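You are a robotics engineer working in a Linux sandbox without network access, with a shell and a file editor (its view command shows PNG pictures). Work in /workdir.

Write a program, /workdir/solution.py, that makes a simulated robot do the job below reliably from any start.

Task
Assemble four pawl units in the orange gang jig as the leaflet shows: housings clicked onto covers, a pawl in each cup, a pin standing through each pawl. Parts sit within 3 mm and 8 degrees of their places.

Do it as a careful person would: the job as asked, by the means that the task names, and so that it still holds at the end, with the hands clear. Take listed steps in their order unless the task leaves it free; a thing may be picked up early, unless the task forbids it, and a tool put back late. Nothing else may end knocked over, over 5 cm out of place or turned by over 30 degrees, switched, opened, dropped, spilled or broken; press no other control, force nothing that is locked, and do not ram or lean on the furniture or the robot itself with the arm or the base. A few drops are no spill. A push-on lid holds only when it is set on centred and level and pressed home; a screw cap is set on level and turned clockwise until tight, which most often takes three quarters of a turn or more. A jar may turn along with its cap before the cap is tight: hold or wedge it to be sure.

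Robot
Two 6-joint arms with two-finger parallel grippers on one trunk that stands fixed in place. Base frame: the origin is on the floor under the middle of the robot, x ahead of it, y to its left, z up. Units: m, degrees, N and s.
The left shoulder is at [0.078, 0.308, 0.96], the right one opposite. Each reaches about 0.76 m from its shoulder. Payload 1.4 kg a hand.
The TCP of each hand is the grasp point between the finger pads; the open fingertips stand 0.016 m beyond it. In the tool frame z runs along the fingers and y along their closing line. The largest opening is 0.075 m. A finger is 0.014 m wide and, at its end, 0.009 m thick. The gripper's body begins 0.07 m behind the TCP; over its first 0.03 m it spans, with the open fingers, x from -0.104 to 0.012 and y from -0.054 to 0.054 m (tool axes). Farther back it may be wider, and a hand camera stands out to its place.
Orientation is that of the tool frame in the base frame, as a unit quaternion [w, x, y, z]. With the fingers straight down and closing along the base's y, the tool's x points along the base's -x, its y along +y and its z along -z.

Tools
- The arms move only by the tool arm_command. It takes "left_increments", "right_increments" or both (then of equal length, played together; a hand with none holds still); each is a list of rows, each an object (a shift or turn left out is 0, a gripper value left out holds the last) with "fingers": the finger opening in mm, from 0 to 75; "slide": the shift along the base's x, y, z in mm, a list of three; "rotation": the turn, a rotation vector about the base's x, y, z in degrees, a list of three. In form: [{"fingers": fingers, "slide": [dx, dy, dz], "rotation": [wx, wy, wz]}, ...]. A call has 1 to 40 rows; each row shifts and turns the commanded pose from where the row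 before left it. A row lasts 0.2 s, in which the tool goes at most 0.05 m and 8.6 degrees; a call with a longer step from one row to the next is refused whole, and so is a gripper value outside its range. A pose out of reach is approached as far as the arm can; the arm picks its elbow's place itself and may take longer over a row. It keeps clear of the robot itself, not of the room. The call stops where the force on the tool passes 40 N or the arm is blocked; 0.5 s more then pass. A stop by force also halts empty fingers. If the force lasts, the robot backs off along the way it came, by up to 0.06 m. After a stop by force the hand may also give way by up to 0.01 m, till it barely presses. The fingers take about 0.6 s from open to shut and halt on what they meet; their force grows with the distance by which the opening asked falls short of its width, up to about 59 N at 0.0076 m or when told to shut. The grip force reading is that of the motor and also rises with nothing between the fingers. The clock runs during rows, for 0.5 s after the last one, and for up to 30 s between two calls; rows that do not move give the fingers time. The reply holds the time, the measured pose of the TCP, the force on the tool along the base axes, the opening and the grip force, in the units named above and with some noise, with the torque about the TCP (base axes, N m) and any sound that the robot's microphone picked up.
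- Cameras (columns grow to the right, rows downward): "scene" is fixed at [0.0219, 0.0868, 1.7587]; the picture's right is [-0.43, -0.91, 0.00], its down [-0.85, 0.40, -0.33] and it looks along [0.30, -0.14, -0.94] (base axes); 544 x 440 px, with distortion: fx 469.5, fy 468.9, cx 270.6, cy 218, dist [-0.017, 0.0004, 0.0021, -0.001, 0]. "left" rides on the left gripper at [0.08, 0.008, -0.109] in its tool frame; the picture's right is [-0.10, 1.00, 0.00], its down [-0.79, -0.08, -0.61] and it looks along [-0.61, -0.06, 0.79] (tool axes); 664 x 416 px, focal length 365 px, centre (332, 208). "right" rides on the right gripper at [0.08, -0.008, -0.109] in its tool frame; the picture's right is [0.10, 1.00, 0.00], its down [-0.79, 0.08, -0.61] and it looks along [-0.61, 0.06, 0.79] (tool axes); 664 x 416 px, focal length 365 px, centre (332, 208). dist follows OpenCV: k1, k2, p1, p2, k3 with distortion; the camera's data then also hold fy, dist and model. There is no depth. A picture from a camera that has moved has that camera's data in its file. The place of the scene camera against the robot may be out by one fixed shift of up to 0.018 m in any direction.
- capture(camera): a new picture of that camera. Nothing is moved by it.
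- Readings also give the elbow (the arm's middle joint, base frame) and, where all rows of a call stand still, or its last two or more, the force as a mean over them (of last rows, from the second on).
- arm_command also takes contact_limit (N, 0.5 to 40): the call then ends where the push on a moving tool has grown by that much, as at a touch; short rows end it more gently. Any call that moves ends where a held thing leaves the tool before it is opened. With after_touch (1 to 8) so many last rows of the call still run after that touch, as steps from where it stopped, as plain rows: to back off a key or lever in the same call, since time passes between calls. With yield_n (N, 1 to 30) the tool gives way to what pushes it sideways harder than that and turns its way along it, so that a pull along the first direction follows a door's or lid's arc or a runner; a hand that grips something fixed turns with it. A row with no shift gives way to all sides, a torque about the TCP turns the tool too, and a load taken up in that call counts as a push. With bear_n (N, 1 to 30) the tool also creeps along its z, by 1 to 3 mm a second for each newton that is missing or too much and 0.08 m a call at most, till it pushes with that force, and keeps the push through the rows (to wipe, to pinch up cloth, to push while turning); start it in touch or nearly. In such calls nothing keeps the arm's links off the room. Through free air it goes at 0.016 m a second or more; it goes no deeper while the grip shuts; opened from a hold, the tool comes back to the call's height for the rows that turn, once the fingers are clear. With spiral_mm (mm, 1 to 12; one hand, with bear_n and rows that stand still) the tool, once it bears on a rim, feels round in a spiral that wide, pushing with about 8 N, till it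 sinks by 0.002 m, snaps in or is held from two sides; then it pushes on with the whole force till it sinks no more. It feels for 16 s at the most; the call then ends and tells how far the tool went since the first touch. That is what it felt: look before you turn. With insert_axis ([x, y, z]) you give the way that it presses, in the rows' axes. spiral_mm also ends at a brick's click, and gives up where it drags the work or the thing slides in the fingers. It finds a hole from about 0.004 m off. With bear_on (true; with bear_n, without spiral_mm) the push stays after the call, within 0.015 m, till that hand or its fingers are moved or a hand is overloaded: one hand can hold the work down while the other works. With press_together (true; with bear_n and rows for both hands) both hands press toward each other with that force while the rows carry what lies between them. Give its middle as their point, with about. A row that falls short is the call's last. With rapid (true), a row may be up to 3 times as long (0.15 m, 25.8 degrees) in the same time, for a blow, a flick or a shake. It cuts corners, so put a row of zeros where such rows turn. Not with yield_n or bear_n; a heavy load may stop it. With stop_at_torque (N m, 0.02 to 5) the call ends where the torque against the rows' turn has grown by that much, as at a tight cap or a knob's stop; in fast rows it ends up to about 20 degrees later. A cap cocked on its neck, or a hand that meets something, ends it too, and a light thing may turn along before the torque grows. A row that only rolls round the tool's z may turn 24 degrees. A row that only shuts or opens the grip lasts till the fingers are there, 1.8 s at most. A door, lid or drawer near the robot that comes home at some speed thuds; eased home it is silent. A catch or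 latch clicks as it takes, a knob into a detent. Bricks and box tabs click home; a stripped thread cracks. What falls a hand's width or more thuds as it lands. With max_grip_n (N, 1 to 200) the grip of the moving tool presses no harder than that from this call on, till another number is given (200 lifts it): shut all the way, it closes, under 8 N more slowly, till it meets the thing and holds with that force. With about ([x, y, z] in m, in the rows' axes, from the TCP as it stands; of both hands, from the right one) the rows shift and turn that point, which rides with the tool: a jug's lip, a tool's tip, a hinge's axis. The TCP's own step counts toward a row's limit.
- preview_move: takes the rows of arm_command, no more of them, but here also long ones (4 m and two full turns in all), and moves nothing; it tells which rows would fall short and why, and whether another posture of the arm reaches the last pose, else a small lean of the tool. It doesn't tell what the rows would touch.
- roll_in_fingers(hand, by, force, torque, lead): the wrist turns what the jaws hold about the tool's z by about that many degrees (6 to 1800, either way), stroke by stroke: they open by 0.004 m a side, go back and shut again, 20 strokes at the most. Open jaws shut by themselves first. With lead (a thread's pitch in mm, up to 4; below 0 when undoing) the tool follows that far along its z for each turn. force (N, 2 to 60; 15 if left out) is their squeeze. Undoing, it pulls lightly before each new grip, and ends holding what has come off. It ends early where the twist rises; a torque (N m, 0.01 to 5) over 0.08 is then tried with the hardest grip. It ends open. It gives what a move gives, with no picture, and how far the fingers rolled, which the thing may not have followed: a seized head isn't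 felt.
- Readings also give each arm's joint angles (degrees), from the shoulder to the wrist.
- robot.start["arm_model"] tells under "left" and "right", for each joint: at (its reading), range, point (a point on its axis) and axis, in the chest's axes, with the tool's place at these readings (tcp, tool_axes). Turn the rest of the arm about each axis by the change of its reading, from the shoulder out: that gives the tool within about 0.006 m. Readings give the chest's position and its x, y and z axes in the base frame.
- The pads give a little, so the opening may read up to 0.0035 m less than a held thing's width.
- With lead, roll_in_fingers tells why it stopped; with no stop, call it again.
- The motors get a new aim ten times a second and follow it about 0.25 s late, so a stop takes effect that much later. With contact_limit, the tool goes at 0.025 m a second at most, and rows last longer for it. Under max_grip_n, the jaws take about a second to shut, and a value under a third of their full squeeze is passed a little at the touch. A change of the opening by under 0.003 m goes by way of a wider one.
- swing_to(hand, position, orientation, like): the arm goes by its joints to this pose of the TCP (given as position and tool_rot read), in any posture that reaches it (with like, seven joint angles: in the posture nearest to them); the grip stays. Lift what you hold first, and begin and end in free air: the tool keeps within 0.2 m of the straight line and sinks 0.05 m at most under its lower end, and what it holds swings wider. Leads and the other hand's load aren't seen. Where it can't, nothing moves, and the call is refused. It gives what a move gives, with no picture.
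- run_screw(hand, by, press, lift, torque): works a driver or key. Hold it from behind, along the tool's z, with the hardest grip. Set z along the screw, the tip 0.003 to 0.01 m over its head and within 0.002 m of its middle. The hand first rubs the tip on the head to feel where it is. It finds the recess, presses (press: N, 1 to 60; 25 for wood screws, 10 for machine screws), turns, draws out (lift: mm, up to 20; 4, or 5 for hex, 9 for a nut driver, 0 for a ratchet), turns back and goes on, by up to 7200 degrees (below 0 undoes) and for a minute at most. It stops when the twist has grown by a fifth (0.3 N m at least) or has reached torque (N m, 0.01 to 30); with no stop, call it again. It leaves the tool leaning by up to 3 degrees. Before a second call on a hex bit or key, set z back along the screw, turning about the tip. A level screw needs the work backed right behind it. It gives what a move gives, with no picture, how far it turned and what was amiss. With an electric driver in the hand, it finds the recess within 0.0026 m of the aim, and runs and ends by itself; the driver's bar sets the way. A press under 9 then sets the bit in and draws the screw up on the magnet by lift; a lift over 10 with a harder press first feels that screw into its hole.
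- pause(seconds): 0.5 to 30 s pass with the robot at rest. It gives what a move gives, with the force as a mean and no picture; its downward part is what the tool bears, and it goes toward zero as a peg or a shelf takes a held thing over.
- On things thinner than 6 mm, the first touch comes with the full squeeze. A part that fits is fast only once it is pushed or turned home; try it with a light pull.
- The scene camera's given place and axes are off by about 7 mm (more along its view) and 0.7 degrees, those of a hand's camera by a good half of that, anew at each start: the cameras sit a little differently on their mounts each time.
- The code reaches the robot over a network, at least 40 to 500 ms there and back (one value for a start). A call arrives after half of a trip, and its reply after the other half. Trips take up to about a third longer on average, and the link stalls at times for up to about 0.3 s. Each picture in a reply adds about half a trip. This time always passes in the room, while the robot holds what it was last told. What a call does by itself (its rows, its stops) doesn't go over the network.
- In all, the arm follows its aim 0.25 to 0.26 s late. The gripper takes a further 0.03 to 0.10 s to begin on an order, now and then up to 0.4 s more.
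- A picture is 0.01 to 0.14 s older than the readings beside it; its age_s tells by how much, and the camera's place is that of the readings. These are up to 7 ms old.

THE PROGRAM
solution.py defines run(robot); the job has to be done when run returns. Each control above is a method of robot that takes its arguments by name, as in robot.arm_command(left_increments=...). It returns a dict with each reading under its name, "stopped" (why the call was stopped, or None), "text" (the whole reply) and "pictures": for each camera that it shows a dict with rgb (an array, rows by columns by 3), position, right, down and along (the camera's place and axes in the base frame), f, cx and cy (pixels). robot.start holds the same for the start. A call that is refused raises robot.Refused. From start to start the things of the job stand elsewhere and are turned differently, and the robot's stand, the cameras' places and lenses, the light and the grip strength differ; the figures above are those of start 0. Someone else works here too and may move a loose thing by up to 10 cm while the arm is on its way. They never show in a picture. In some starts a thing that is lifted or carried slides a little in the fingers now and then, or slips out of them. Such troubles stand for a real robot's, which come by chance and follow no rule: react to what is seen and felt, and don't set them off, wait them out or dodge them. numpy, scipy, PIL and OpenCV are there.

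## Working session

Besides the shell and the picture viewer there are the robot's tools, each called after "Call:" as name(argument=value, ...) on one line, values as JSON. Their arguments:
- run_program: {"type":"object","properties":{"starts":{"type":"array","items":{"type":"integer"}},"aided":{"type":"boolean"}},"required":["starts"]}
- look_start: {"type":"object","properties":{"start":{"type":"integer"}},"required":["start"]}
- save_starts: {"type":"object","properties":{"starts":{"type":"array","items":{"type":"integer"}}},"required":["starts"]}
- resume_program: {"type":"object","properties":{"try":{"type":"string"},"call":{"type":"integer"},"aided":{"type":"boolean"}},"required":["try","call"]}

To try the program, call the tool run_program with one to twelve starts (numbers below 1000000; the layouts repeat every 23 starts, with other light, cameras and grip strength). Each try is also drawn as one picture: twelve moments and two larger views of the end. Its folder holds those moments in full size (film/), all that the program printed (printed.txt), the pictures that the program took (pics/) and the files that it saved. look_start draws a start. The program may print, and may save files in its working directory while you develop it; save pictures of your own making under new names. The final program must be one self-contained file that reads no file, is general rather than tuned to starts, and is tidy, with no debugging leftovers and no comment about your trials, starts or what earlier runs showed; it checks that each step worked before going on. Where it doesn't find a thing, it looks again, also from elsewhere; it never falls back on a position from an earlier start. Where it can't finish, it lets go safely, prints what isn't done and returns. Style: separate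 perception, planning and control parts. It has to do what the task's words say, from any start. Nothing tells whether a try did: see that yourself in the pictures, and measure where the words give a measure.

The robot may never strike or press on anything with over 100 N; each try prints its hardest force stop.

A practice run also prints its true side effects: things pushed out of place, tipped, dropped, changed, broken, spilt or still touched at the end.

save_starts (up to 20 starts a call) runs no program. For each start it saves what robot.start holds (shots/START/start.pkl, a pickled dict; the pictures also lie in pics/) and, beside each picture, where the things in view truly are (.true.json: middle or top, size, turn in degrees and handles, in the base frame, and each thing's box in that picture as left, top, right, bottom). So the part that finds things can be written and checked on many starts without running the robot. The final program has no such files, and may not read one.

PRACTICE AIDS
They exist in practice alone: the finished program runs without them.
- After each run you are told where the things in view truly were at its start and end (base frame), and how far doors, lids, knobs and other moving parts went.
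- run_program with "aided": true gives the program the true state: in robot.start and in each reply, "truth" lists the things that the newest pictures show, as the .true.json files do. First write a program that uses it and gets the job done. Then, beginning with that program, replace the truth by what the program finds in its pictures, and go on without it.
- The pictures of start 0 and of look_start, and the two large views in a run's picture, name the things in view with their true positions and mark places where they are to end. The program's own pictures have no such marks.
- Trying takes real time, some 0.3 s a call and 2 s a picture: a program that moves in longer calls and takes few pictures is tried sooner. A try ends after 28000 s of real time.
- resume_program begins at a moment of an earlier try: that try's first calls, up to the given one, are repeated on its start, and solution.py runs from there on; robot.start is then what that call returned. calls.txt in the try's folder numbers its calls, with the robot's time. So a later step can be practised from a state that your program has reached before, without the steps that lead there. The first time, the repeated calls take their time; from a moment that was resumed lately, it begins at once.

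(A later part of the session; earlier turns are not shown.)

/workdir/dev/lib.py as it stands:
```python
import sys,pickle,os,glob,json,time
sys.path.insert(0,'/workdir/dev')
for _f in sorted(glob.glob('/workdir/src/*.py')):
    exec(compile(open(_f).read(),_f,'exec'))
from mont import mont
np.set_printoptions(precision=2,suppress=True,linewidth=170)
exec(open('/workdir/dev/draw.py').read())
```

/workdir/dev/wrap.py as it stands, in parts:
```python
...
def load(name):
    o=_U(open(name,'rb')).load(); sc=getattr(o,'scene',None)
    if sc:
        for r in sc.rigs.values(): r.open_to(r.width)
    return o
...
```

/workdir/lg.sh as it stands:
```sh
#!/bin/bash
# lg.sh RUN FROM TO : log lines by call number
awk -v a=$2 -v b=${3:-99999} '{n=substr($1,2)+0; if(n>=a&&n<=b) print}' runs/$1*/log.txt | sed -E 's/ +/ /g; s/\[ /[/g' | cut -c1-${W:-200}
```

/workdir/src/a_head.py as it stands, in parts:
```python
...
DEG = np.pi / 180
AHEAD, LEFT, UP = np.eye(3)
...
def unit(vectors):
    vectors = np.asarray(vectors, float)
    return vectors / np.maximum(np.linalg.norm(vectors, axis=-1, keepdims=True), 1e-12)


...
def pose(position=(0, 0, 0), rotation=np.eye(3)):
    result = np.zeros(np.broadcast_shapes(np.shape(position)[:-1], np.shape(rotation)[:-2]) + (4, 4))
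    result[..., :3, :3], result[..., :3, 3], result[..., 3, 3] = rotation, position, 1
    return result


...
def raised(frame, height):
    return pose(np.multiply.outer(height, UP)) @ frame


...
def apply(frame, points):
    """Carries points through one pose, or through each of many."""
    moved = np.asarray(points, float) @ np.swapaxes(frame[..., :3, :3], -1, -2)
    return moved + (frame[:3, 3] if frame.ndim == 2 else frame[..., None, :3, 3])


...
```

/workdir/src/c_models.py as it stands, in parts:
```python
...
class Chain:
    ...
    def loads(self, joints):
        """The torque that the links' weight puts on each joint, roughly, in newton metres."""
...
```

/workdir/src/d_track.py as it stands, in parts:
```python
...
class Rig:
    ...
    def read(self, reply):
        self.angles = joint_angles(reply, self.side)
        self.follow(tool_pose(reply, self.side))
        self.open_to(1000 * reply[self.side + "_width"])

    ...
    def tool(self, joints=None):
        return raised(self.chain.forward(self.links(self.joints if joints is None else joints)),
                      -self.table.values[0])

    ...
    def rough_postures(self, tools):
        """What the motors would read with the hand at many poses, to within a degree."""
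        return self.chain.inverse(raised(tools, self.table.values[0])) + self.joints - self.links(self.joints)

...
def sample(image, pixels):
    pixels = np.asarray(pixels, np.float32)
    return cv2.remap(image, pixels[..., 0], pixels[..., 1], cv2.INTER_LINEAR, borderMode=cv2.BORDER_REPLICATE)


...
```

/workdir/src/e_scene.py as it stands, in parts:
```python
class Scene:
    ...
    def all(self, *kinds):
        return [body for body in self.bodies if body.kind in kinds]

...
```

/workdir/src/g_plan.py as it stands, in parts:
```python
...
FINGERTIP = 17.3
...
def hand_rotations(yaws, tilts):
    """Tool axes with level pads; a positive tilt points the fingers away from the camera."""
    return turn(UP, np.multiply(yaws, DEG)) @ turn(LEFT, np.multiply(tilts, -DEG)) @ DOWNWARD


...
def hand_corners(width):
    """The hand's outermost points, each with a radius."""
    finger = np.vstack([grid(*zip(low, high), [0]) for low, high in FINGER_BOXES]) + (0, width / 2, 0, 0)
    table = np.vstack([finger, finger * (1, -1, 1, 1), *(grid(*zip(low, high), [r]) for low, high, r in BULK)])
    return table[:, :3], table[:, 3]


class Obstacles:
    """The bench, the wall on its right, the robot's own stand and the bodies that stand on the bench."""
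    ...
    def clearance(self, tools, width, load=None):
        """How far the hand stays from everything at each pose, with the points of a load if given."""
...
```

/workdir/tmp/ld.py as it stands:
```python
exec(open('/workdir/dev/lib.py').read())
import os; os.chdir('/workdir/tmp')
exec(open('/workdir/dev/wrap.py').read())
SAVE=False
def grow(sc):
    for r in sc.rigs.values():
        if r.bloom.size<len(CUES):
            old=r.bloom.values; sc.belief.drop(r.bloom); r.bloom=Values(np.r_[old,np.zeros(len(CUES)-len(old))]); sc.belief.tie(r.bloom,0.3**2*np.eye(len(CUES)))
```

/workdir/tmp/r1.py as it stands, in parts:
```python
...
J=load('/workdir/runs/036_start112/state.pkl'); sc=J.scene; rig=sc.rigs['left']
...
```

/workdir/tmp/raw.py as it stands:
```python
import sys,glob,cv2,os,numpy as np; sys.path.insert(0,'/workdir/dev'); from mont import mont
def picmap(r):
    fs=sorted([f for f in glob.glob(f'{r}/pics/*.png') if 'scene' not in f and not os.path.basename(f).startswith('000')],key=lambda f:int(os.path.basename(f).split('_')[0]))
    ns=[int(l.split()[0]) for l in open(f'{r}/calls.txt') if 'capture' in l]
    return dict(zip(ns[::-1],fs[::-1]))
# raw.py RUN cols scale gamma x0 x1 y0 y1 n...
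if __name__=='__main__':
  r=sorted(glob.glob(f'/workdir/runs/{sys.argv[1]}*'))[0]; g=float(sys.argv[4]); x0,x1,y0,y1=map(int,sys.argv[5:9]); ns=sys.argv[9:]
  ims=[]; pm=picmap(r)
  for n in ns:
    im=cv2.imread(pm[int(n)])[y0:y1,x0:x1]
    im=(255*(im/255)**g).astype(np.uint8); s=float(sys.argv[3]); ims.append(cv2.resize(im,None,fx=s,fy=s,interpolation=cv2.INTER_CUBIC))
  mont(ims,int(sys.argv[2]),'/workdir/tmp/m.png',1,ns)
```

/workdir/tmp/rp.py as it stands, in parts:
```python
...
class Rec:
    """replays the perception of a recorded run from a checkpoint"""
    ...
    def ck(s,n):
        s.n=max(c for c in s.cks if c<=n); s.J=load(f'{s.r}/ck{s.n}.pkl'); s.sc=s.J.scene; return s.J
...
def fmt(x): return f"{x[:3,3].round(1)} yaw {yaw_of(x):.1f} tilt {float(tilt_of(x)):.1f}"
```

View /workdir/tmp/m.png

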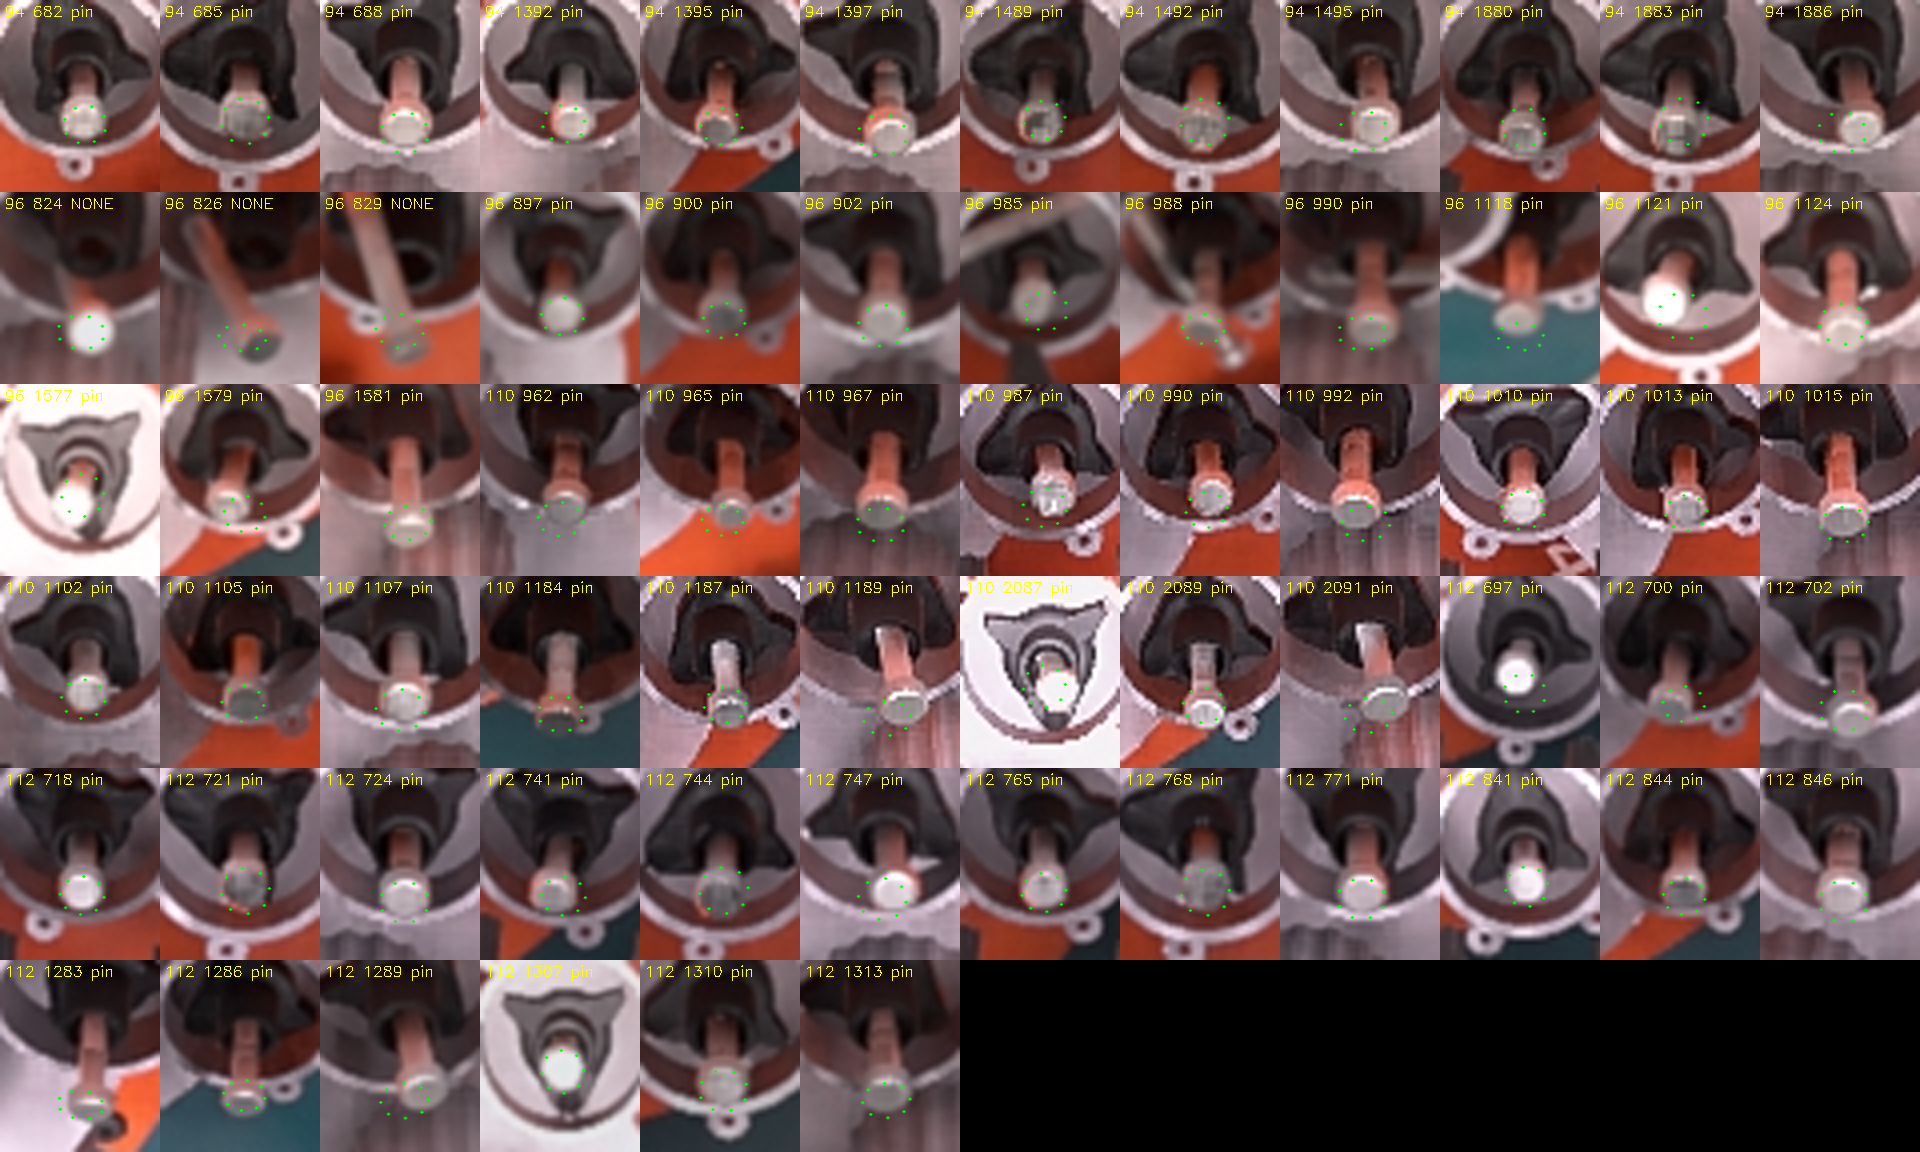

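```bash
cd /workdir && cat > tmp/p7.py <<'E'
exec(open('/workdir/tmp/ld.py').read())
D=pickle.load(open('/workdir/tmp/p5.pkl','rb')); rows={}
for d in D:
    im=cv2.imread(d['file']); px=lambda q:q[...,:2]/q[...,2:]*d['f']+(331.5,207.5)
    red=cv2.GaussianBlur(im[:,:,2].astype(np.float32),(0,0),0.6)
    axis=apply(d['frame'],np.outer(np.linspace(15,19,5),UP)); side=unit(np.cross(axis[0],d['frame'][:3,2]))
    offs=np.arange(-1.2,1.21,0.2)
    c,l,r=(sample(red,px(axis[None]+(offs[:,None,None]+k)*side)).mean(1) for k in (0,-2.5,2.5))
    o=np.maximum(l,r); s=((c-o)/(c+o+30)).max()
    ang=np.degrees(np.arccos(-unit(axis[0])@d['frame'][:3,2]))
    rows.setdefault((d['kind'],d['run'],d['n']),[]).append(f'{s:5.2f}({ang:.0f})')
for k in sorted(rows): print(k,*rows[k])
E
python3 tmp/p7.py; W=220 ./lg.sh 036_start94 688 722 | grep -v "move " | cut -c1-220
```

```text
('NONE', '036_start96', 829)  0.08(43) -0.15(54)  0.12(43)
('none', '036_start110', 366)  0.07(27)  0.01(31) -0.20(31)
('none', '036_start110', 423)  0.13(26) -0.06(31) -0.08(31)
('none', '036_start110', 516) -0.19(28)  0.07(31) -0.19(31)
('none', '036_start110', 616) -0.30(27)  0.10(21) -0.21(31)
('none', '036_start112', 305) -0.10(41) -0.31(31) -0.20(31)
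('none', '036_start112', 368) -0.17(31) -0.06(41)  0.03(11)
('none', '036_start112', 595) -0.15(27) -0.16(31) -0.17(31)
('none', '036_start94', 395) -0.06(42) -0.04(31) -0.19(31)
('none', '036_start94', 472) -0.09(25) -0.05(31) -0.12(31)
('none', '036_start94', 539) -0.07(27) -0.06(31) -0.07(31)
('none', '036_start94', 599) -0.13(28) -0.11(31) -0.04(31)
('none', '036_start94', 1162)  0.52(27)  0.44(31)  0.35(32)
('none', '036_start96', 334) -0.02(28) -0.01(31) -0.20(32)
('none', '036_start96', 384) -0.06(29) -0.05(31) -0.05(31)
('none', '036_start96', 433) -0.07(42) -0.01(31) -0.08(31)
('none', '036_start96', 614) -0.04(29) -0.04(32) -0.13(32)
('pin', '036_start110', 967)  0.34(41)  0.35(43)  0.46(43)
('pin', '036_start110', 992)  0.34(28)  0.42(32)  0.35(42)
('pin', '036_start110', 1015)  0.48(27)  0.48(32)  0.46(42)
('pin', '036_start110', 1107)  0.43(27)  0.45(32)  0.33(33)
('pin', '036_start110', 1189)  0.51(39)  0.59(32)  0.36(43)
('pin', '036_start110', 2091)  0.15(13)  0.52(32)  0.34(43)
('pin', '036_start112', 702)  0.33(21)  0.51(32)  0.35(33)
('pin', '036_start112', 724)  0.36(29)  0.50(22)  0.33(32)
('pin', '036_start112', 747)  0.37(29)  0.58(22)  0.10(32)
('pin', '036_start112', 771)  0.44(28)  0.46(23)  0.41(32)
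('pin', '036_start112', 846)  0.46(20)  0.50(32)  0.37(33)
('pin', '036_start112', 1289)  0.37(50)  0.39(42)  0.35(42)
('pin', '036_start112', 1313)  0.27(12)  0.28(32)  0.28(42)
('pin', '036_start94', 688)  0.42(27)  0.52(22)  0.50(32)
('pin', '036_start94', 1397)  0.40(29)  0.51(31)  0.42(33)
('pin', '036_start94', 1495)  0.40(24)  0.57(22)  0.38(33)
('pin', '036_start94', 1886)  0.49(28)  0.42(22)  0.29(33)
('pin', '036_start96', 902)  0.22(28)  0.37(33)  0.46(33)
('pin', '036_start96', 990)  0.32(23)  0.14(43)  0.24(45)
('pin', '036_start96', 1124)  0.29(52)  0.09(22)  0.43(33)
('pin', '036_start96', 1581)  0.30(12)  0.19(32)  0.37(43)
[688 1219s] look right 0.9s shift [0.96 0.18] han0.74/693 jig0.84/645 rac0.95/321 hou0.82/935 hou0.82/1218 hou0.91/206 paw0.84/115 paw0.85/36
[688 1219s] adopt pin 3 2 ('[357.9 -58.3 40. ] yaw 1.4 tilt 0.1', array([0.84, 58.72]))
[688 1219s] EXAMINED pin [0.1 -0.3 -0.6] yaw -0.1 tilt 0.6 [0.84 58.72] at [358. -58.]
[688 1219s] adopt pawl 3 3 ('[358.1 -58.3 46. ] yaw -5.0 tilt 0.3', array([0.94, 295.23]))
[688 1219s] EXAMINED pawl [0.2 0. -0.5] yaw -6.6 tilt 0.1 [0.94 295.23] at [358. -58.]
[688 1219s] TWIST 0
[688 1219s] GRIP pawl [358.1 -58.3 46. ] yaw -5.0 tilt 0.3 right True w 8 tip [0. 0. 6.8] roll 0 goal [358.1 -58.3 47. ] yaw 1.6 tilt 0.3 lean 0 0
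[690 1240s] fingers 15.6 15.8 jitter [0.1 0. 0. ]
[691 1240s] look right 1.2s shift [0.2 0.2] han0.76/742 jig0.78/908 str0.99/63 hou0.91/825 hou0.92/1135 hou0.92/822 hou0.94/54 paw0.85/46 paw0.86/34 pin0.79/17 paw0.88/86
[693 1244s] look right 1.0s shift [0.44 0.15] han0.73/724 jig0.80/938 hou0.93/733 hou0.92/1077 hou0.92/790 hou0.97/48 paw0.91/28 paw0.61/30 pin0.85/18 paw0.87/86
[695 1248s] look right 1.1s shift [0.15 0.08] han0.72/708 jig0.82/977 hou0.91/714 hou0.89/1063 hou0.89/720 hou0.79/51 paw0.92/22 paw0.51/21 pin0.80/21 paw0.91/64
[703 1258s] creep True n 8 from [-0.2 -1.2 3.2] to [-0.1 -0.7 0.6]
[704 1258s] look right 1.0s shift [0.34 0.05] han0.73/702 jig0.79/987 hou0.89/700 hou0.89/1025 hou0.91/712 hou0.57/48 paw0.85/21 paw0.25/18 pin0.77/22 paw0.92/59
[705 1261s] fingers 0 6.6 jitter [-0.5 -0.6 -0.7]
[706 1261s] look right 3.3s shift [0.17 0.28] paw0.73/36 jig0.82/937 hou0.89/775 hou0.53/1040 hou0.91/784 hou0.54/24 paw0.82/54 paw0.14/18
[706 1261s] GRIPPED w 6.6 [-0.2 -0. -0.3 -0.2 -0.3 7.5]
[708 1268s] fingers 13.6 13.3 jitter [0. 0.2 0.2]
[710 1271s] look right 1.0s shift [0.22 0.13] han0.80/732 jig0.79/907 str1.00/69 hou0.92/837 hou0.92/1130 hou0.93/825 hou0.96/54 paw0.86/46 paw0.85/36 paw0.80/101
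[712 1278s] fingers 75 74.8 jitter [0.6 0.4 0.6]
[713 1278s] look right 1.1s shift [0.78 0.26] han0.86/696 jig0.73/658 str0.97/30 hou0.82/855 hou0.90/1239 hou0.88/1050 hou0.89/633 paw0.84/56 paw0.74/36 paw0.92/85 paw0.81/123
[716 1288s] look right 0.7s shift [0.7 0.19] han0.74/696 jig0.85/645 rac0.95/324 hou0.82/938 hou0.81/1203 hou0.90/209 paw0.89/36 paw0.89/114
[716 1288s] adopt pin 3 2 None
[718 1293s] look right 1.0s shift [0.49 0.21] han0.83/696 jig0.71/575 rac0.96/552 str0.88/312 hou0.84/929 hou0.82/991 hou0.85/154 hou0.89/151 paw0.75/64 paw0.72/70
[720 1300s] look right 1.1s shift [0.64 0.19] han0.88/696 jig0.73/711 hou0.81/825 hou0.83/1183 hou0.88/1109 hou0.85/231 paw0.76/60 paw0.94/77 paw0.94/118
[720 1300s] adopt pin 5 24 None
[720 1300s] EXAMINED pin NONE
[720 1300s] adopt pawl 5 3 ('[357.5 -60.2 45.8] yaw 4.5 tilt 0.3', array([0.84, 516.9 ]))
[720 1300s] EXAMINED pawl [0. 0. -0.6] yaw 1.6 tilt 0.7 [0.84 516.9 ] at [357. -60.]
[720 1300s] TROUBLE a pin does not sit well
[721 1314s] fingers 75 74.8 jitter [0.6 0.6 -0.4]
```

```bash
cd /workdir && W=190 ./lg.sh 036_start112 160 600 | grep -v "look\|move \|creep\|fingers\|adopt" | uniq | cut -c1-190; W=190 ./lg.sh 036_start96 430 614 | grep -v "look\|move \|creep\|fingers\|adopt" | uniq | cut -c1-190
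```

```text
[162 335s] GRIPPED w 21.4 [-0.3 -0.1 -1.7 -0.1 -0.1 -0.8]
[164 339s] PICKED housing w 21.4 inhand [-0.3 -0.1 -1.6 -0.2 -0.1 -0.8]
[172 354s] DOWN [0.1 -0.4 1. ] yaw 0.3 tilt 0.1 inhand [0.4 -0. 40.4] w 21.4
[173 357s] TEXT None | left joints allow a turn about the tool's z of: [110.0, -130.0] / heard: snap
[175 361s] PRESSED 1
[178 365s] EXAMINED housing [-0. -0.1 0. ] yaw 0.4 tilt 0.2 [0.89 1176.21] at [386. 62.]
[178 365s] GRIP housing [471.4 312.4 -0. ] yaw -0.7 tilt 0.0 left True w 22 tip [0. 0. 21.5] roll 0 goal [383.8 -37.5 36.6] yaw -1.5 tilt 0.0 lean 0 0
[187 382s] GRIPPED w 21.2 [0.9 -0. -0.5 0.1 0.2 0. ]
[189 386s] PICKED housing w 21.2 inhand [0.9 -0.1 -0.5 0.1 0.2 0.1]
[198 402s] DOWN [-0.4 -0.6 1.2] yaw 0.1 tilt 0.2 inhand [-1.1 0.1 39.3] w 21.2
[199 405s] TEXT None | left joints allow a turn about the tool's z of: [210.0, -30.0] / heard: snap
[201 408s] PRESSED 1
[204 413s] EXAMINED housing [-0.1 -0.3 0.4] yaw 0.7 tilt 0.1 [0.89 1101.02] at [384. -37.]
[204 413s] GRIP housing [344.2 393.2 0.1] yaw 78.3 tilt 0.1 left True w 22 tip [0. 0. 21.5] roll 0 goal [490.1 59.9 36.7] yaw -1.4 tilt 0.0 lean 0 0
[216 434s] GRIPPED w 21.5 [0.4 -0.1 -0.6 -0.1 -0.3 0. ]
[218 438s] PICKED housing w 21.5 inhand [0.4 -0.1 -0.5 -0.1 -0.4 0.1]
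[224 450s] DOWN [-0.1 -0.2 0.9] yaw 0.1 tilt 0.2 inhand [-0.3 -0. 39.5] w 21.5
[225 453s] TEXT None | left joints allow a turn about the tool's z of: [10.0, -70.0] / heard: snap
[227 457s] PRESSED 1
[230 461s] EXAMINED housing [0.2 0. -0. ] yaw 0.3 tilt 0.2 [0.93 1095.12] at [490. 60.]
[230 461s] TROUBLE no housing can be picked up
[238 497s] SEARCHED pawl [591. 186. 10.] ['[598. 248.7 15.8] yaw -51.6 tilt 0.4', '[596.9 204.8 15.7] yaw -11.6 tilt 0.2', '[608.4 157.1 14.3] yaw 36.2 tilt 110.3']
[246 535s] SEARCHED pawl [593. 266. 10.] ['[606.3 287.6 11.6] yaw -96.6 tilt 42.0']
[246 535s] GRIP pawl [596.9 204.8 15.7] yaw -11.6 tilt 0.3 left True w 8 tip [-0.1 0. 6.7] roll 0 goal [465.4 77.2 48.7] yaw -1.3 tilt 0.2 lean 16 16
[263 576s] GRIPPED w 6.4 [-1.7 0.3 -0.6 1.6 -0.2 6.5]
[265 580s] PICKED pawl w 6.4 inhand [-1.7 0.3 -0.7 1.5 -0.2 6.6]
[297 620s] DOWN [0. -0. -0.4] yaw 0.3 tilt 0.3 inhand [3.5 -0.1 24.5] w 6.4
[305 643s] EXAMINED pawl [-0. 0.1 -0.4] yaw 0.6 tilt 0.8 [0.94 296.07] at [465. 77.]
[305 643s] GRIP pawl [597.9 249. 15.8] yaw -51.6 tilt 0.4 left True w 8 tip [-0.1 -0.1 6.7] roll 0 goal [361.1 79.8 48.8] yaw -1.3 tilt 0.1 lean 16 16
[317 670s] GRIPPED w 6.5 [-0.9 0.1 -1. 0. 0. 0.2]
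[319 673s] PICKED pawl w 6.5 inhand [-0.9 0.1 -1. 0.1 0. 0.2]
[355 719s] DOWN [0.7 0.4 -0.6] yaw -49.0 tilt 2.2 inhand [2.3 -0.6 25.3] w 6.5
[368 753s] EXAMINED pawl [-0.2 0.5 -0.7] yaw -0.5 tilt 0.9 [0.84 486.33] at [358. -21.]
[368 753s] GRIP pawl [606.1 287.8 11.7] yaw -95.8 tilt 41.7 left False w 8 tip [1. 3.6 8.8] roll 0 goal [348.3 293.6 2.4] yaw 0.0 tilt 24.0 lean 18 33
[387 813s] TROUBLE a pose is out of reach
[389 817s] SHOVE [608.3 157.4 14.2] yaw 36.2 tilt 110.4 left [0. 9. 17.3] lean 28 [-13.6 19.77 0. ]
[400 848s] LOSE pawl [612.79 156.97 11.67]
[413 878s] SEARCHED pawl [613. 157. 12.] ['[601.4 168.2 14.3] yaw 89.9 tilt 110.9']
[413 878s] SHOVE [601.4 168.2 14.3] yaw 89.9 tilt 110.9 left [7. -0. 17.3] lean 28 [-9.32 22.12 0. ]
[424 914s] LOSE pawl [604.6 171.38 11.93]
[433 934s] LOSE pawl [607.38 284.66 15.62]
[442 957s] SEARCHED pawl [605. 171. 12.] ['[601.3 168.2 14.3] yaw 90.0 tilt 111.2', '[609.2 287.1 14. ] yaw -106.1 tilt 107.9']
[442 957s] SHOVE [601.3 168.2 14.3] yaw 90.0 tilt 111.2 left [7. -0. 17.3] lean 28 [-19.06 14.58 0. ]
[459 999s] LOSE pawl [604.51 171.41 11.93]
[469 1023s] SEARCHED pawl [605. 171. 12.] ['[592. 179. 14.3] yaw 95.3 tilt 110.5']
[469 1023s] GRIP pawl [592. 179. 14.3] yaw 95.3 tilt 110.5 left False w 3 tip [-5.2 4. 1.6] roll 34 goal [352.2 230.8 4.6] yaw 150.0 tilt 52.0 lean 18 40
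[491 1065s] LOSE pawl [594.96 182.41 12.01]
[491 1065s] TROUBLE a pawl is not where it was
[500 1086s] SEARCHED pawl [595. 182. 12.] ['[598.9 181.2 14.2] yaw 94.3 tilt 108.3']
[500 1086s] GRIP pawl [598.9 181.2 14.2] yaw 94.3 tilt 108.3 left False w 3 tip [-5.2 4. 1.6] roll 34 goal [353.7 231.7 4.9] yaw 180.0 tilt 52.0 lean 16 38
[515 1121s] GRIPPED w 2.6 [2. 0.1 -1.1 0.3 -1.2 -0.2]
[517 1125s] PICKED pawl w 2.6 inhand [1.8 0.1 -1. 0.4 -0.5 -0.2]
[537 1153s] DOWN [1.9 -0. 1. ] yaw -0.2 tilt 0.1 inhand [2.8 -1.5 22.9] w 2.6
[540 1161s] LOSE pawl [349.02 235.87 7.78]
[547 1178s] SEARCHED pawl [349. 236. 8.] ['[351. 229.4 0.1] yaw 169.5 tilt 0.6']
[547 1178s] GRIP pawl [351. 229.4 0.1] yaw 169.5 tilt 0.6 left True w 8 tip [0. 0. 5.7] roll 0 goal [361.1 80. 48. ] yaw -1.2 tilt 0.1 lean 1 0
[561 1208s] GRIPPED w 6.3 [-0.7 0.1 -0.3 0.1 0.6 -6. ]
[563 1211s] PICKED pawl w 6.3 inhand [-0.7 0.1 -0.4 0.2 0.7 -6.2]
[586 1246s] DOWN [-0.1 -0.3 -0.3] yaw 0.0 tilt 0.5 inhand [0.5 0.1 23.2] w 6.3
[595 1275s] EXAMINED pawl [0. -0. -0.7] yaw -0.0 tilt 0.7 [0.95 318.89] at [361. 80.]
[595 1275s] GRIP pin [587.7 -146.6 7.4] yaw -1.4 tilt 0.4 right True w 5 tip [0.4 -0.4 19.5] roll 0 goal [358.4 -20.3 40.9] yaw 13.9 tilt 0.1 lean 8 8
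[433 772s] EXAMINED pawl [1.4 -0.4 -0.6] yaw 4.3 tilt 0.5 [0.9 311.77] at [424. 176.]
[433 772s] GRIP pawl [550.8 356.7 13.3] yaw -36.8 tilt 89.8 left False w 8 tip [0.2 0. 6.7] roll 0 goal [308.5 332.8 2.4] yaw 0.0 tilt 24.0 lean 50 16
[495 850s] GRIP pawl [552.1 357.4 13.9] yaw -31.2 tilt 89.4 left False w 3 tip [6.1 4.5 1.6] roll 0 goal [309.3 330.1 4.9] yaw -60.0 tilt 52.0 lean 10 39
[498 862s] LOSE pawl [548.32 360.25 15.8 ]
[498 862s] TROUBLE a pawl is not where it was
[507 883s] SEARCHED pawl [548. 360. 16.] ['[556. 354.3 13.8] yaw -59.8 tilt 106.2']
[507 883s] GRIP pawl [556. 354.3 13.8] yaw -59.8 tilt 106.2 left False w 3 tip [4.8 0. 1.6] roll 0 goal [309.6 330.2 4.7] yaw -60.0 tilt 52.0 lean 16 38
[521 912s] GRIPPED w 2.6 [0.8 -0. 0.2 0.1 1.4 0.1]
[523 914s] PICKED pawl w 2.6 inhand [0.8 -0. 0.2 0.2 1.4 0. ]
[543 934s] DOWN [-0.9 -2.7 2.2] yaw 0.0 tilt 0.0 inhand [-1.2 -1.5 21.9] w 2.7
[546 941s] LOSE pawl [304.85 333.2 9.68]
[554 959s] SEARCHED pawl [305. 333. 10.] ['[307. 329. 0.2] yaw -60.0 tilt 0.2']
[554 959s] GRIP pawl [307. 329. 0.2] yaw -60.0 tilt 0.2 left True w 8 tip [0. 0. 5.7] roll 0 goal [317.5 78.6 48.4] yaw -1.5 tilt 0.3 lean 0 0
[568 984s] GRIPPED w 6.6 [1. -0. -0.3 -0. 0.1 -2.1]
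[570 986s] PICKED pawl w 6.6 inhand [1.1 -0. -0.3 -0. -0.1 -2.3]
[606 1023s] DOWN [0.2 0.7 0.4] yaw 0.2 tilt 0.8 inhand [-1.1 -0.1 23.3] w 6.7
[614 1038s] EXAMINED pawl [0.1 0.2 -0.6] yaw -0.8 tilt 0.9 [0.92 314.4 ] at [317. 79.]
[614 1038s] GRIP pin [545.3 -49.4 7. ] yaw -1.8 tilt 0.2 right True w 5 tip [0. 0.6 19.5] roll 0 goal [421. 75.6 40.6] yaw -106.8 tilt 0.3 lean 8 8
```

```bash
cd /workdir && W=170 ./lg.sh 036_start112 368 390 | cut -c1-170; W=170 ./lg.sh 036_start96 433 498 | cut -c1-150
```

```text
[368 753s] look left 0.6s shift [0.94 0.07] han0.77/669 jig0.72/1355 cov0.94/519 hou0.82/969 hou0.85/1406 hou0.97/132
[368 753s] adopt pawl 5 42 ('[358.1 -20.1 45.7] yaw -1.6 tilt 0.8', array([0.84, 486.33]))
[368 753s] EXAMINED pawl [-0.2 0.5 -0.7] yaw -0.5 tilt 0.9 [0.84 486.33] at [358. -21.]
[368 753s] GRIP pawl [606.1 287.8 11.7] yaw -95.8 tilt 41.7 left False w 8 tip [1. 3.6 8.8] roll 0 goal [348.3 293.6 2.4] yaw 0.0 tilt 24.0 lean 18 33
[369 780s] move l [367.3 10.5 115. ] by 21.3 err [-0.48 0.28 -0.5 ] rot [0.01 -0. -0.05] F [0.1, -0.8, -0.2] w 74.7
[370 786s] move l [608.3 282.9 90. ] by 364.6 err [-0.22 -0.86 1.16] rot [-0.1 0.19 0.04] F [-0.5, -0.2, 0.3] w 74.7
[371 788s] move l [608.3 282.9 64.3] by 26.9 err [-0.46 0.65 1.53] rot [-0.05 0.22 0.02] F [-1.1, -0.5, -0.3] w 74.7
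[372 792s] fingers 15.6 15.2 jitter [0.5 -0.2 2.6]
[373 792s] look left 0.2s shift [0.8 0.19] han0.86/711 str0.90/940 hou0.81/138 paw0.89/87 paw0.87/104
[374 795s] move l [608.3 282.9 44.3] by 25.1 err [-1.12 0.59 -0.24] rot [0.15 0.02 -0.12] F [-2.2, 0.5, 0.6] w 15.2
[375 795s] look left 0.4s shift [0.42 0.1 ] han0.84/711 str0.90/978 hou0.83/72 paw0.92/90 paw0.79/113
[376 798s] move l [608.3 282.9 35.3] by 9.0 err [-0. -0.66 0.36] rot [-0.13 0.03 -0.07] F [-1.8, -0.5, 0.0] w 15.2
[377 798s] look left 0.3s shift [0.41 0.18] han0.83/711 str0.89/963 hou0.81/48 paw0.83/90 paw0.81/115
[381 804s] creep True n 4 from [0.3 -1.2 3.5] to [1.5 -0.6 0.4]
[382 804s] look left 0.4s shift [0.27 0.09] han0.81/711 str0.91/963 hou0.88/39 paw0.77/95 paw0.48/115
[383 806s] creep True n 1 from [1.9 -0.5 0.5] to [0.6 -0.3 -0.2]
[384 806s] look left 0.4s shift [0.39 0.08] han0.82/705 str0.91/984 hou0.90/39 paw0.84/95 paw0.50/109
[385 809s] fingers 0 6.4 jitter [1.8 -0.3 2. ]
[386 809s] look left 1.8s shift [0.9 0.21] paw0.94/89 str0.91/971 hou0.80/102 paw0.81/95
[387 813s] fingers 15.6 15.1 jitter [0.4 0. 1.8]
[387 813s] TROUBLE a pose is out of reach
[388 814s] fingers 21.1 21.4 jitter [0.6 -0. 0.9]
[389 817s] move l [612.2 281.6 76.8] by 40.0 err [-0.5 0.12 -0.44] rot [-0.01 0.08 -0.01] F [0.6, 0.2, -0.2] w 21.4
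[389 817s] SHOVE [608.3 157.4 14.2] yaw 36.2 tilt 110.4 left [0. 9. 17.3] lean 28 [-13.6 19.77 0. ]
[390 832s] move l [611.7 281.7 90. ] by 13.6 err [-0.25 0.1 -0.98] rot [0.01 -0.01 0.01] F [0.0, -0.4, -0.2] w 21.4
[433 772s] look left 0.8s shift [0.42 0.15] han0.85/676 jig0.62/806 rac0.86/162 str0.88/291 hou0.82/1223 hou0.86/411 hou0.82/754 hou0.85/488 paw0.91/3
[433 772s] adopt pawl 3 3 ('[425.3 175.2 45.8] yaw 2.6 tilt 0.4', array([0.9 , 311.77]))
[433 772s] EXAMINED pawl [1.4 -0.4 -0.6] yaw 4.3 tilt 0.5 [0.9 311.77] at [424. 176.]
[433 772s] GRIP pawl [550.8 356.7 13.3] yaw -36.8 tilt 89.8 left False w 8 tip [0.2 0. 6.7] roll 0 goal [308.5 332.8 2.4] yaw 0.0 tilt 24.0 lean 50 16
[434 786s] move l [534.9 368.6 115. ] by 221.1 err [0. -1.5 -0.63] rot [-0.29 0.05 -0.13] F [1.1, -0.8, 0.6] w 74.7
[435 787s] move l [534.9 368.7 56.7] by 57.7 err [0.79 0.2 0.81] rot [0.04 -0.32 0.04] F [0.8, 0.0, 1.1] w 74.7
[436 791s] fingers 15.6 15.9 jitter [0.1 0. 0.2]
[437 791s] look left 0.6s shift [1.01 0.16] han0.81/713 jig0.65/288 rac0.66/60 str0.92/565 hou0.62/99 hou0.05/21 paw0.87/136
[438 794s] move l [534.9 368.6 36.7] by 20.8 err [-0.49 0.6 -0.73] rot [-0.02 0.02 0.01] F [-0.3, 0.4, 0.1] w 15.9
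[439 794s] look left 0.6s shift [0.17 0.11] han0.78/713 jig0.59/303 rac0.52/135 str0.90/521 hou0.15/27 paw0.89/117
[440 796s] move l [534.9 368.5 27.7] by 8.3 err [-1.24 0.12 -0.2 ] rot [-0.14 0.33 0.01] F [0.7, 0.0, 0.7] w 15.9
[441 796s] look left 0.4s shift [0.61 0.1 ] han0.81/713 jig0.56/315 rac0.57/138 str0.85/509 paw0.94/86
[444 799s] creep True n 3 from [-1. -0.5 2.8] to [0.7 0.2 0.8]
[445 799s] look left 0.4s shift [0.43 0.04] han0.80/701 jig0.55/303 rac0.43/126 str0.88/490 paw0.96/81
[446 802s] fingers 0 0.0 jitter [0.1 -0.1 0.1]
[447 803s] fingers 15.6 15.8 jitter [0. 0. 0.]
[448 804s] move l [534.9 368.5 36.7] by 10.9 err [1.92 0.55 1.1 ] rot [0.03 -0.52 0.07] F [1.5, -0.3, -0.7] w 15.8
[449 804s] look left 0.4s shift [0.35 0.05] han0.81/713 jig0.58/297 rac0.58/141 str0.90/526 hou0.45/27 paw0.59/127
[450 807s] move l [536. 369.6 28.6] by 9.4 err [-0.41 0.04 1.13] rot [-0.06 0.02 -0.05] F [-1.4, -1.0, 0.3] w 15.8
[451 807s] look left 0.3s shift [0.18 0.11] han0.80/713 jig0.56/306 rac0.45/135 str0.90/498 paw0.62/120
[462 817s] creep True n 11 from [-0.4 -0. 4.1] to [-0.2 -0.5 0.7]
[463 817s] look left 0.4s shift [0.88 0.1 ] han0.81/707 jig0.57/300 rac0.49/126 str0.87/492 paw0.65/102
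[464 819s] creep True n 1 from [0.2 0.2 1.3] to [-0.5 0.1 0.6]
[465 819s] look left 0.3s shift [0.62 0.07] han0.81/707 jig0.58/303 rac0.39/123 str0.87/483 paw0.69/107
[474 827s] creep True n 9 from [-0. 0.3 1.1] to [0.1 -0. -0.1]
[475 827s] look left 0.5s shift [0.39 0.06] han0.80/704 jig0.62/297 rac0.57/114 str0.82/484 paw0.74/103
[476 829s] fingers 0 0.0 jitter [0. -0. -0.1]
[477 831s] fingers 15.6 15.8 jitter [-0.2 -0. -0.2]
[478 832s] move l [536.1 369.5 37.4] by 12.2 err [0.25 0.56 0.21] rot [0.04 -0.15 -0.13] F [-1.2, -0.5, -1.2] w 15.8
[479 832s] look left 0.4s shift [0.47 0.07] han0.80/713 jig0.60/303 rac0.73/141 str0.91/518 hou0.36/27 paw0.61/127
[480 834s] move l [536.2 369.6 28.5] by 9.3 err [2.46 2. 1.28] rot [0.12 -0.41 0.1 ] F [-1.1, -1.2, 0.7] w 15.8
[481 834s] look left 0.4s shift [0.34 0.04] han0.82/694 jig0.57/255 rac0.50/150 str0.91/490 paw0.64/102
[490 843s] creep True n 9 from [2.8 2.4 4.6] to [-0.5 -0.3 0.4]
[491 843s] look left 0.4s shift [0.21 0.06] han0.83/704 jig0.58/297 rac0.52/126 str0.88/493 paw0.76/100
[492 845s] fingers 0 0.0 jitter [0.9 0.3 0.5]
[493 846s] fingers 15.6 16.1 jitter [0.6 0.2 0.6]
[493 846s] TROUBLE the fingers did not get hold of a pawl
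[494 848s] fingers 22.1 22.0 jitter [0. 0. 0.]
[495 850s] move l [537.8 370. 67. ] by 40.0 err [0.33 0.04 0.13] rot [-0.02 -0.05 0.01] F [0.7, -0.8, -1.2] w 22.0
[495 850s] GRIP pawl [552.1 357.4 13.9] yaw -31.2 tilt 89.4 left False w 3 tip [6.1 4.5 1.6] roll 0 goal [309.3 330.1 4.9] yaw -60.0 tilt 52.0 lean 10
[496 861s] move l [552.1 359.7 68.7] by 17.5 err [0.49 0.68 -0.25] rot [-0.01 0.09 0.01] F [3.0, 0.9, 0.2] w 22.0
[497 862s] fingers 11.2 10.8 jitter [1.4 0.3 1.7]
[498 862s] look left 0.3s shift [0.81 0.29] han0.81/751 str0.90/643 paw0.27/110
[498 862s] LOSE pawl [548.32 360.25 15.8 ]
[498 862s] TROUBLE a pawl is not where it was
```

```bash
cd /workdir && cat > tmp/j1.py <<'E'
exec(open('/workdir/tmp/rp.py').read())
rows=[]
for run in ('036_start94','036_start96','036_start110','036_start112'):
    R=Rec(run); J=R.ck(60); last={}; lastdir={}
    for n in sorted(R.raw):
        d=R.raw[n]; s=d['side']; ch=J.scene.rigs[s].chain
        if s in last:
            p=last[s]; dq=(d['q']-p['q'])/DEG
            if d['fing'] and not d['held']:
                reach=np.linalg.norm(d['read'][:2,3]-ch.points[0][:2])
                rows.append(np.r_[dq,lastdir[s],reach,ch.loads(d['q']),(d['read']-p['read'])[:3,3],d['fing'][0],(d['qc']-p['q'])/DEG,(p['qc']-p['q'])/DEG])
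            lastdir[s]=np.where(np.abs(dq)>0.08,np.sign(dq),lastdir.get(s,np.zeros(6)))
        else: lastdir[s]=np.zeros(6)
        last[s]=d
A=np.array(rows); print(len(A))
for lo,hi in ((0,350),(350,450),(450,520),(520,700)):
    B=A[(A[:,12]>lo)&(A[:,12]<=hi)]
    print(lo,hi,len(B),'xyz mean',B[:,19:22].mean(0),'sd',B[:,19:22].std(0))
    print('   dq mean',B[:,:6].mean(0),'sd',B[:,:6].std(0))
    for j in range(6): print('      j',j,'last +',(B[:,6+j]>0).sum(),B[B[:,6+j]>0,j].mean().round(3),'last -',(B[:,6+j]<0).sum(),B[B[:,6+j]<0,j].mean().round(3),'lag before +/-',B[B[:,6+j]>0,29+j].mean().round(2),B[B[:,6+j]<0,29+j].mean().round(2),'cmd',B[:,23+j].mean().round(2))
E
python3 tmp/j1.py 2>&1 | grep -v Warn
```

```text
465
0 350 75 xyz mean [-0.06  0.01  0.13] sd [0.37 0.45 0.31]
   dq mean [-0.   -0.02 -0.    0.05  0.   -0.  ] sd [0.1  0.05 0.07 0.08 0.07 0.06]
      j 0 last + 36 -0.065 last - 39 0.055 lag before +/- 0.06 -0.11 cmd -0.01
      j 1 last + 54 -0.025 last - 21 -0.001 lag before +/- 0.26 -0.21 cmd -0.04
      j 2 last + 52 0.011 last - 23 -0.028 lag before +/- 0.07 -0.16 cmd -0.05
      j 3 last + 15 0.084 last - 60 0.037 lag before +/- -0.01 -0.13 cmd 0.03
      j 4 last + 37 -0.027 last - 38 0.029 lag before +/- 0.11 -0.09 cmd 0.01
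      j 5 last + 40 -0.007 last - 35 0.005 lag before +/- 0.06 -0.18 cmd -0.03
350 450 120 xyz mean [-0.02 -0.01  0.14] sd [0.56 0.49 0.52]
   dq mean [-0.01 -0.   -0.03  0.06  0.   -0.  ] sd [0.08 0.05 0.14 0.11 0.06 0.06]
      j 0 last + 61 -0.044 last - 59 0.036 lag before +/- 0.07 -0.12 cmd -0.02
      j 1 last + 79 -0.01 last - 41 0.015 lag before +/- 0.33 -0.16 cmd -0.05
      j 2 last + 78 0.002 last - 42 -0.097 lag before +/- 0.09 -0.1 cmd -0.02
      j 3 last + 41 0.067 last - 79 0.053 lag before +/- 0.03 -0.14 cmd -0.01
      j 4 last + 52 -0.019 last - 68 0.016 lag before +/- 0.1 -0.07 cmd 0.02
      j 5 last + 65 -0.014 last - 55 0.01 lag before +/- 0.1 -0.19 cmd -0.05
450 520 111 xyz mean [ 0.18 -0.    0.38] sd [0.78 0.69 0.65]
   dq mean [-0.   -0.01 -0.08  0.06 -0.01  0.  ] sd [0.08 0.08 0.23 0.19 0.06 0.06]
      j 0 last + 52 -0.048 last - 59 0.039 lag before +/- 0.09 -0.07 cmd -0.0
      j 1 last + 90 -0.007 last - 21 0.001 lag before +/- 0.35 0.01 cmd -0.03
      j 2 last + 54 -0.065 last - 57 -0.091 lag before +/- 0.05 -0.2 cmd -0.04
      j 3 last + 42 0.111 last - 69 0.03 lag before +/- 0.08 -0.11 cmd -0.01
      j 4 last + 51 -0.031 last - 60 0.009 lag before +/- 0.09 -0.06 cmd -0.01
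      j 5 last + 55 -0.004 last - 56 0.011 lag before +/- 0.07 -0.17 cmd -0.03
520 700 159 xyz mean [-0.03 -0.04  0.11] sd [0.96 0.84 1.59]
   dq mean [ 0.01  0.06 -0.15  0.11  0.    0.01] sd [0.08 0.25 0.64 0.31 0.06 0.05]
      j 0 last + 77 -0.035 last - 82 0.06 lag before +/- 0.1 -0.11 cmd 0.0
      j 1 last + 95 0.056 last - 64 0.068 lag before +/- 0.27 -0.25 cmd 0.01
      j 2 last + 80 -0.05 last - 79 -0.253 lag before +/- 0.07 -0.2 cmd -0.1
      j 3 last + 69 0.162 last - 90 0.073 lag before +/- 0.15 -0.14 cmd 0.03
      j 4 last + 82 -0.01 last - 77 0.018 lag before +/- 0.15 -0.13 cmd -0.0
      j 5 last + 74 0.001 last - 85 0.018 lag before +/- 0.16 -0.25 cmd -0.05
```

```bash
cd /workdir && cat tmp/r1.py; cat > tmp/r3.py <<'E'
exec(open('/workdir/tmp/rp.py').read())
R=Rec('036_start112'); J=R.ck(230); sc=J.scene; rig=sc.rigs['left']
for b in sc.bodies: print(b.kind,fmt(b.pose))
h=[b for b in sc.all('housing') if b.loose][0]
print('errors',rig.errors.values[0]/DEG,'table',rig.table.values)
ob=Obstacles(sc,[h])
for lean in (40,44,48,50,52,56,60):
  for back,z,shift in ((3,28,0),(1,30,4),(-1,30,4)):
    Rr=hand_rotations(-2.4,lean); tool=pose(h.pose[:3,3]+z*UP,Rr)@pose((-shift,0,back-FINGERTIP))
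    q=rig.rough_postures(raised(tool,np.array([0,10,30,60])))/DEG
    c,r=hand_corners(38); low=(apply(tool,c)[:,2]-r)[-8:].min()
    print(lean,back,z,shift,'q3',q[:,2].round(0),'q',q[0].round(0),'camera low',low.round(1),'clear',ob.clearance(tool[None],38).round(1))
E
python3 tmp/r3.py; for s in 20 66 112; do ls shots/$s 2>/dev/null | head -3; done
```

```text
exec(open('/workdir/tmp/ld.py').read())
J=load('/workdir/runs/036_start112/state.pkl'); sc=J.scene; rig=sc.rigs['left']
print(rig.chain.points.round(), rig.chain.tool[:3,3])
for z in (30,70):
  print('z',z)
  for d in (450,500,530,560,590,620,650,680,710,740):
    row=[]
    for lean in (0,8,16,24,32,40,48,56,64):
        t=pose((78+d,308,z),hand_rotations(0,lean)); q=rig.rough_postures(t[None])[0]/DEG
        row.append(f'{q[2]:4.0f}/{q[3]:4.0f}')
    print(d,' '.join(row))
h=[b for b in sc.all('housing') if b.loose][0]
g=grasps_of('housing'); c=reach_costs(rig,h.pose@g.pose); print(np.sort(c)[:10])
tools=h.pose@g.pose
q=rig.rough_postures(tools); s=rig.chain.slack(q); i=np.argsort(-s)[:10]; print(s[i],(q[i]/DEG).round(), 180-tilt_of(tools[i]))
print(rig.chain.slack(rig.rough_postures(raised(tools[i],60))))
jig [437.  11.  -0.] yaw -1.5 tilt 0.0
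rack [ 586.2 -212.9   -0.6] yaw -1.4 tilt 0.2
strip [597.6 227.   -0.2] yaw -1.4 tilt 0.2
housing [771.9 262.   -0.1] yaw -167.0 tilt 0.1
leaflet [ 660. -105.    0.] yaw 6.0 tilt 0.0
pin [ 584.5 -278.9    7.2] yaw -1.4 tilt 0.9
pin [ 585.6 -234.9    7.3] yaw -1.4 tilt 0.7
pin [ 586.6 -191.     7.4] yaw -1.4 tilt 0.7
pin [ 587.7 -147.     7.5] yaw -1.4 tilt 0.4
cover [487.7 -40.8  17.9] yaw -1.5 tilt 0.0
cover [385.7 -37.3  19.3] yaw -3.1 tilt 2.1
cover [386.7  62.1  19.3] yaw -1.3 tilt 3.3
cover [490.7  59.   17.9] yaw -1.1 tilt 3.4
housing [386.4  62.4  36.8] yaw -1.1 tilt 0.1
housing [383.8 -37.9  36.8] yaw -0.8 tilt 0.1
housing [490.5  59.7  36.7] yaw -1.1 tilt 0.2
errors [ 1.55 -0.38 -0.75 -0.49  0.69  0.26] table [739.43]
40 3 28 0 q3 [nan nan nan nan] q [ 2. nan nan nan 90.  0.] camera low 47.3 clear [21.1]
40 1 30 4 q3 [nan nan nan nan] q [ 2. nan nan nan 90.  0.] camera low 53.4 clear [27.2]
40 -1 30 4 q3 [nan nan nan nan] q [ 2. nan nan nan 90.  0.] camera low 54.9 clear [28.7]
44 3 28 0 q3 [nan nan nan nan] q [ 2. nan nan nan 90.  0.] camera low 36.6 clear [17.7]
44 1 30 4 q3 [nan nan nan nan] q [ 2. nan nan nan 90.  0.] camera low 42.8 clear [23.7]
44 -1 30 4 q3 [nan nan nan nan] q [ 2. nan nan nan 90.  0.] camera low 44.3 clear [25.1]
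48 3 28 0 q3 [nan nan nan nan] q [ 2. nan nan nan 90.  0.] camera low 25.7 clear [7.5]
48 1 30 4 q3 [nan nan nan nan] q [ 2. nan nan nan 90.  0.] camera low 32.1 clear [13.4]
48 -1 30 4 q3 [nan nan nan nan] q [ 2. nan nan nan 90.  0.] camera low 33.4 clear [14.7]
50 3 28 0 q3 [nan nan nan nan] q [ 2. nan nan nan 90.  0.] camera low 20.3 clear [2.5]
50 1 30 4 q3 [nan nan nan nan] q [ 2. nan nan nan 90.  0.] camera low 26.6 clear [8.3]
50 -1 30 4 q3 [nan nan nan nan] q [ 2. nan nan nan 90.  0.] camera low 27.9 clear [9.5]
52 3 28 0 q3 [nan nan nan nan] q [ 2. nan nan nan 90.  0.] camera low 14.8 clear [-2.2]
52 1 30 4 q3 [nan nan nan nan] q [ 2. nan nan nan 90.  0.] camera low 21.2 clear [3.3]
52 -1 30 4 q3 [nan nan nan nan] q [ 2. nan nan nan 90.  0.] camera low 22.4 clear [4.4]
56 3 28 0 q3 [36. 36. 36. 34.] q [ 2. 81. 36.  8. 90.  0.] camera low 3.7 clear [-10.3]
56 1 30 4 q3 [36. 36. 35. 32.] q [ 2. 80. 36.  9. 90.  0.] camera low 10.2 clear [-5.9]
56 -1 30 4 q3 [38. 38. 37. 34.] q [ 2. 79. 38.  8. 90.  0.] camera low 11.3 clear [-5.]
60 3 28 0 q3 [47. 47. 48. 47.] q [ 2. 77. 47. -3. 90.  0.] camera low -7.3 clear [-15.]
60 1 30 4 q3 [47. 47. 47. 46.] q [ 2. 76. 47. -2. 90.  0.] camera low -0.9 clear [-12.3]
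60 -1 30 4 q3 [48. 49. 49. 47.] q [ 2. 75. 48. -3. 90.  0.] camera low 0.1 clear [-12.7]
pics
start.pkl
```

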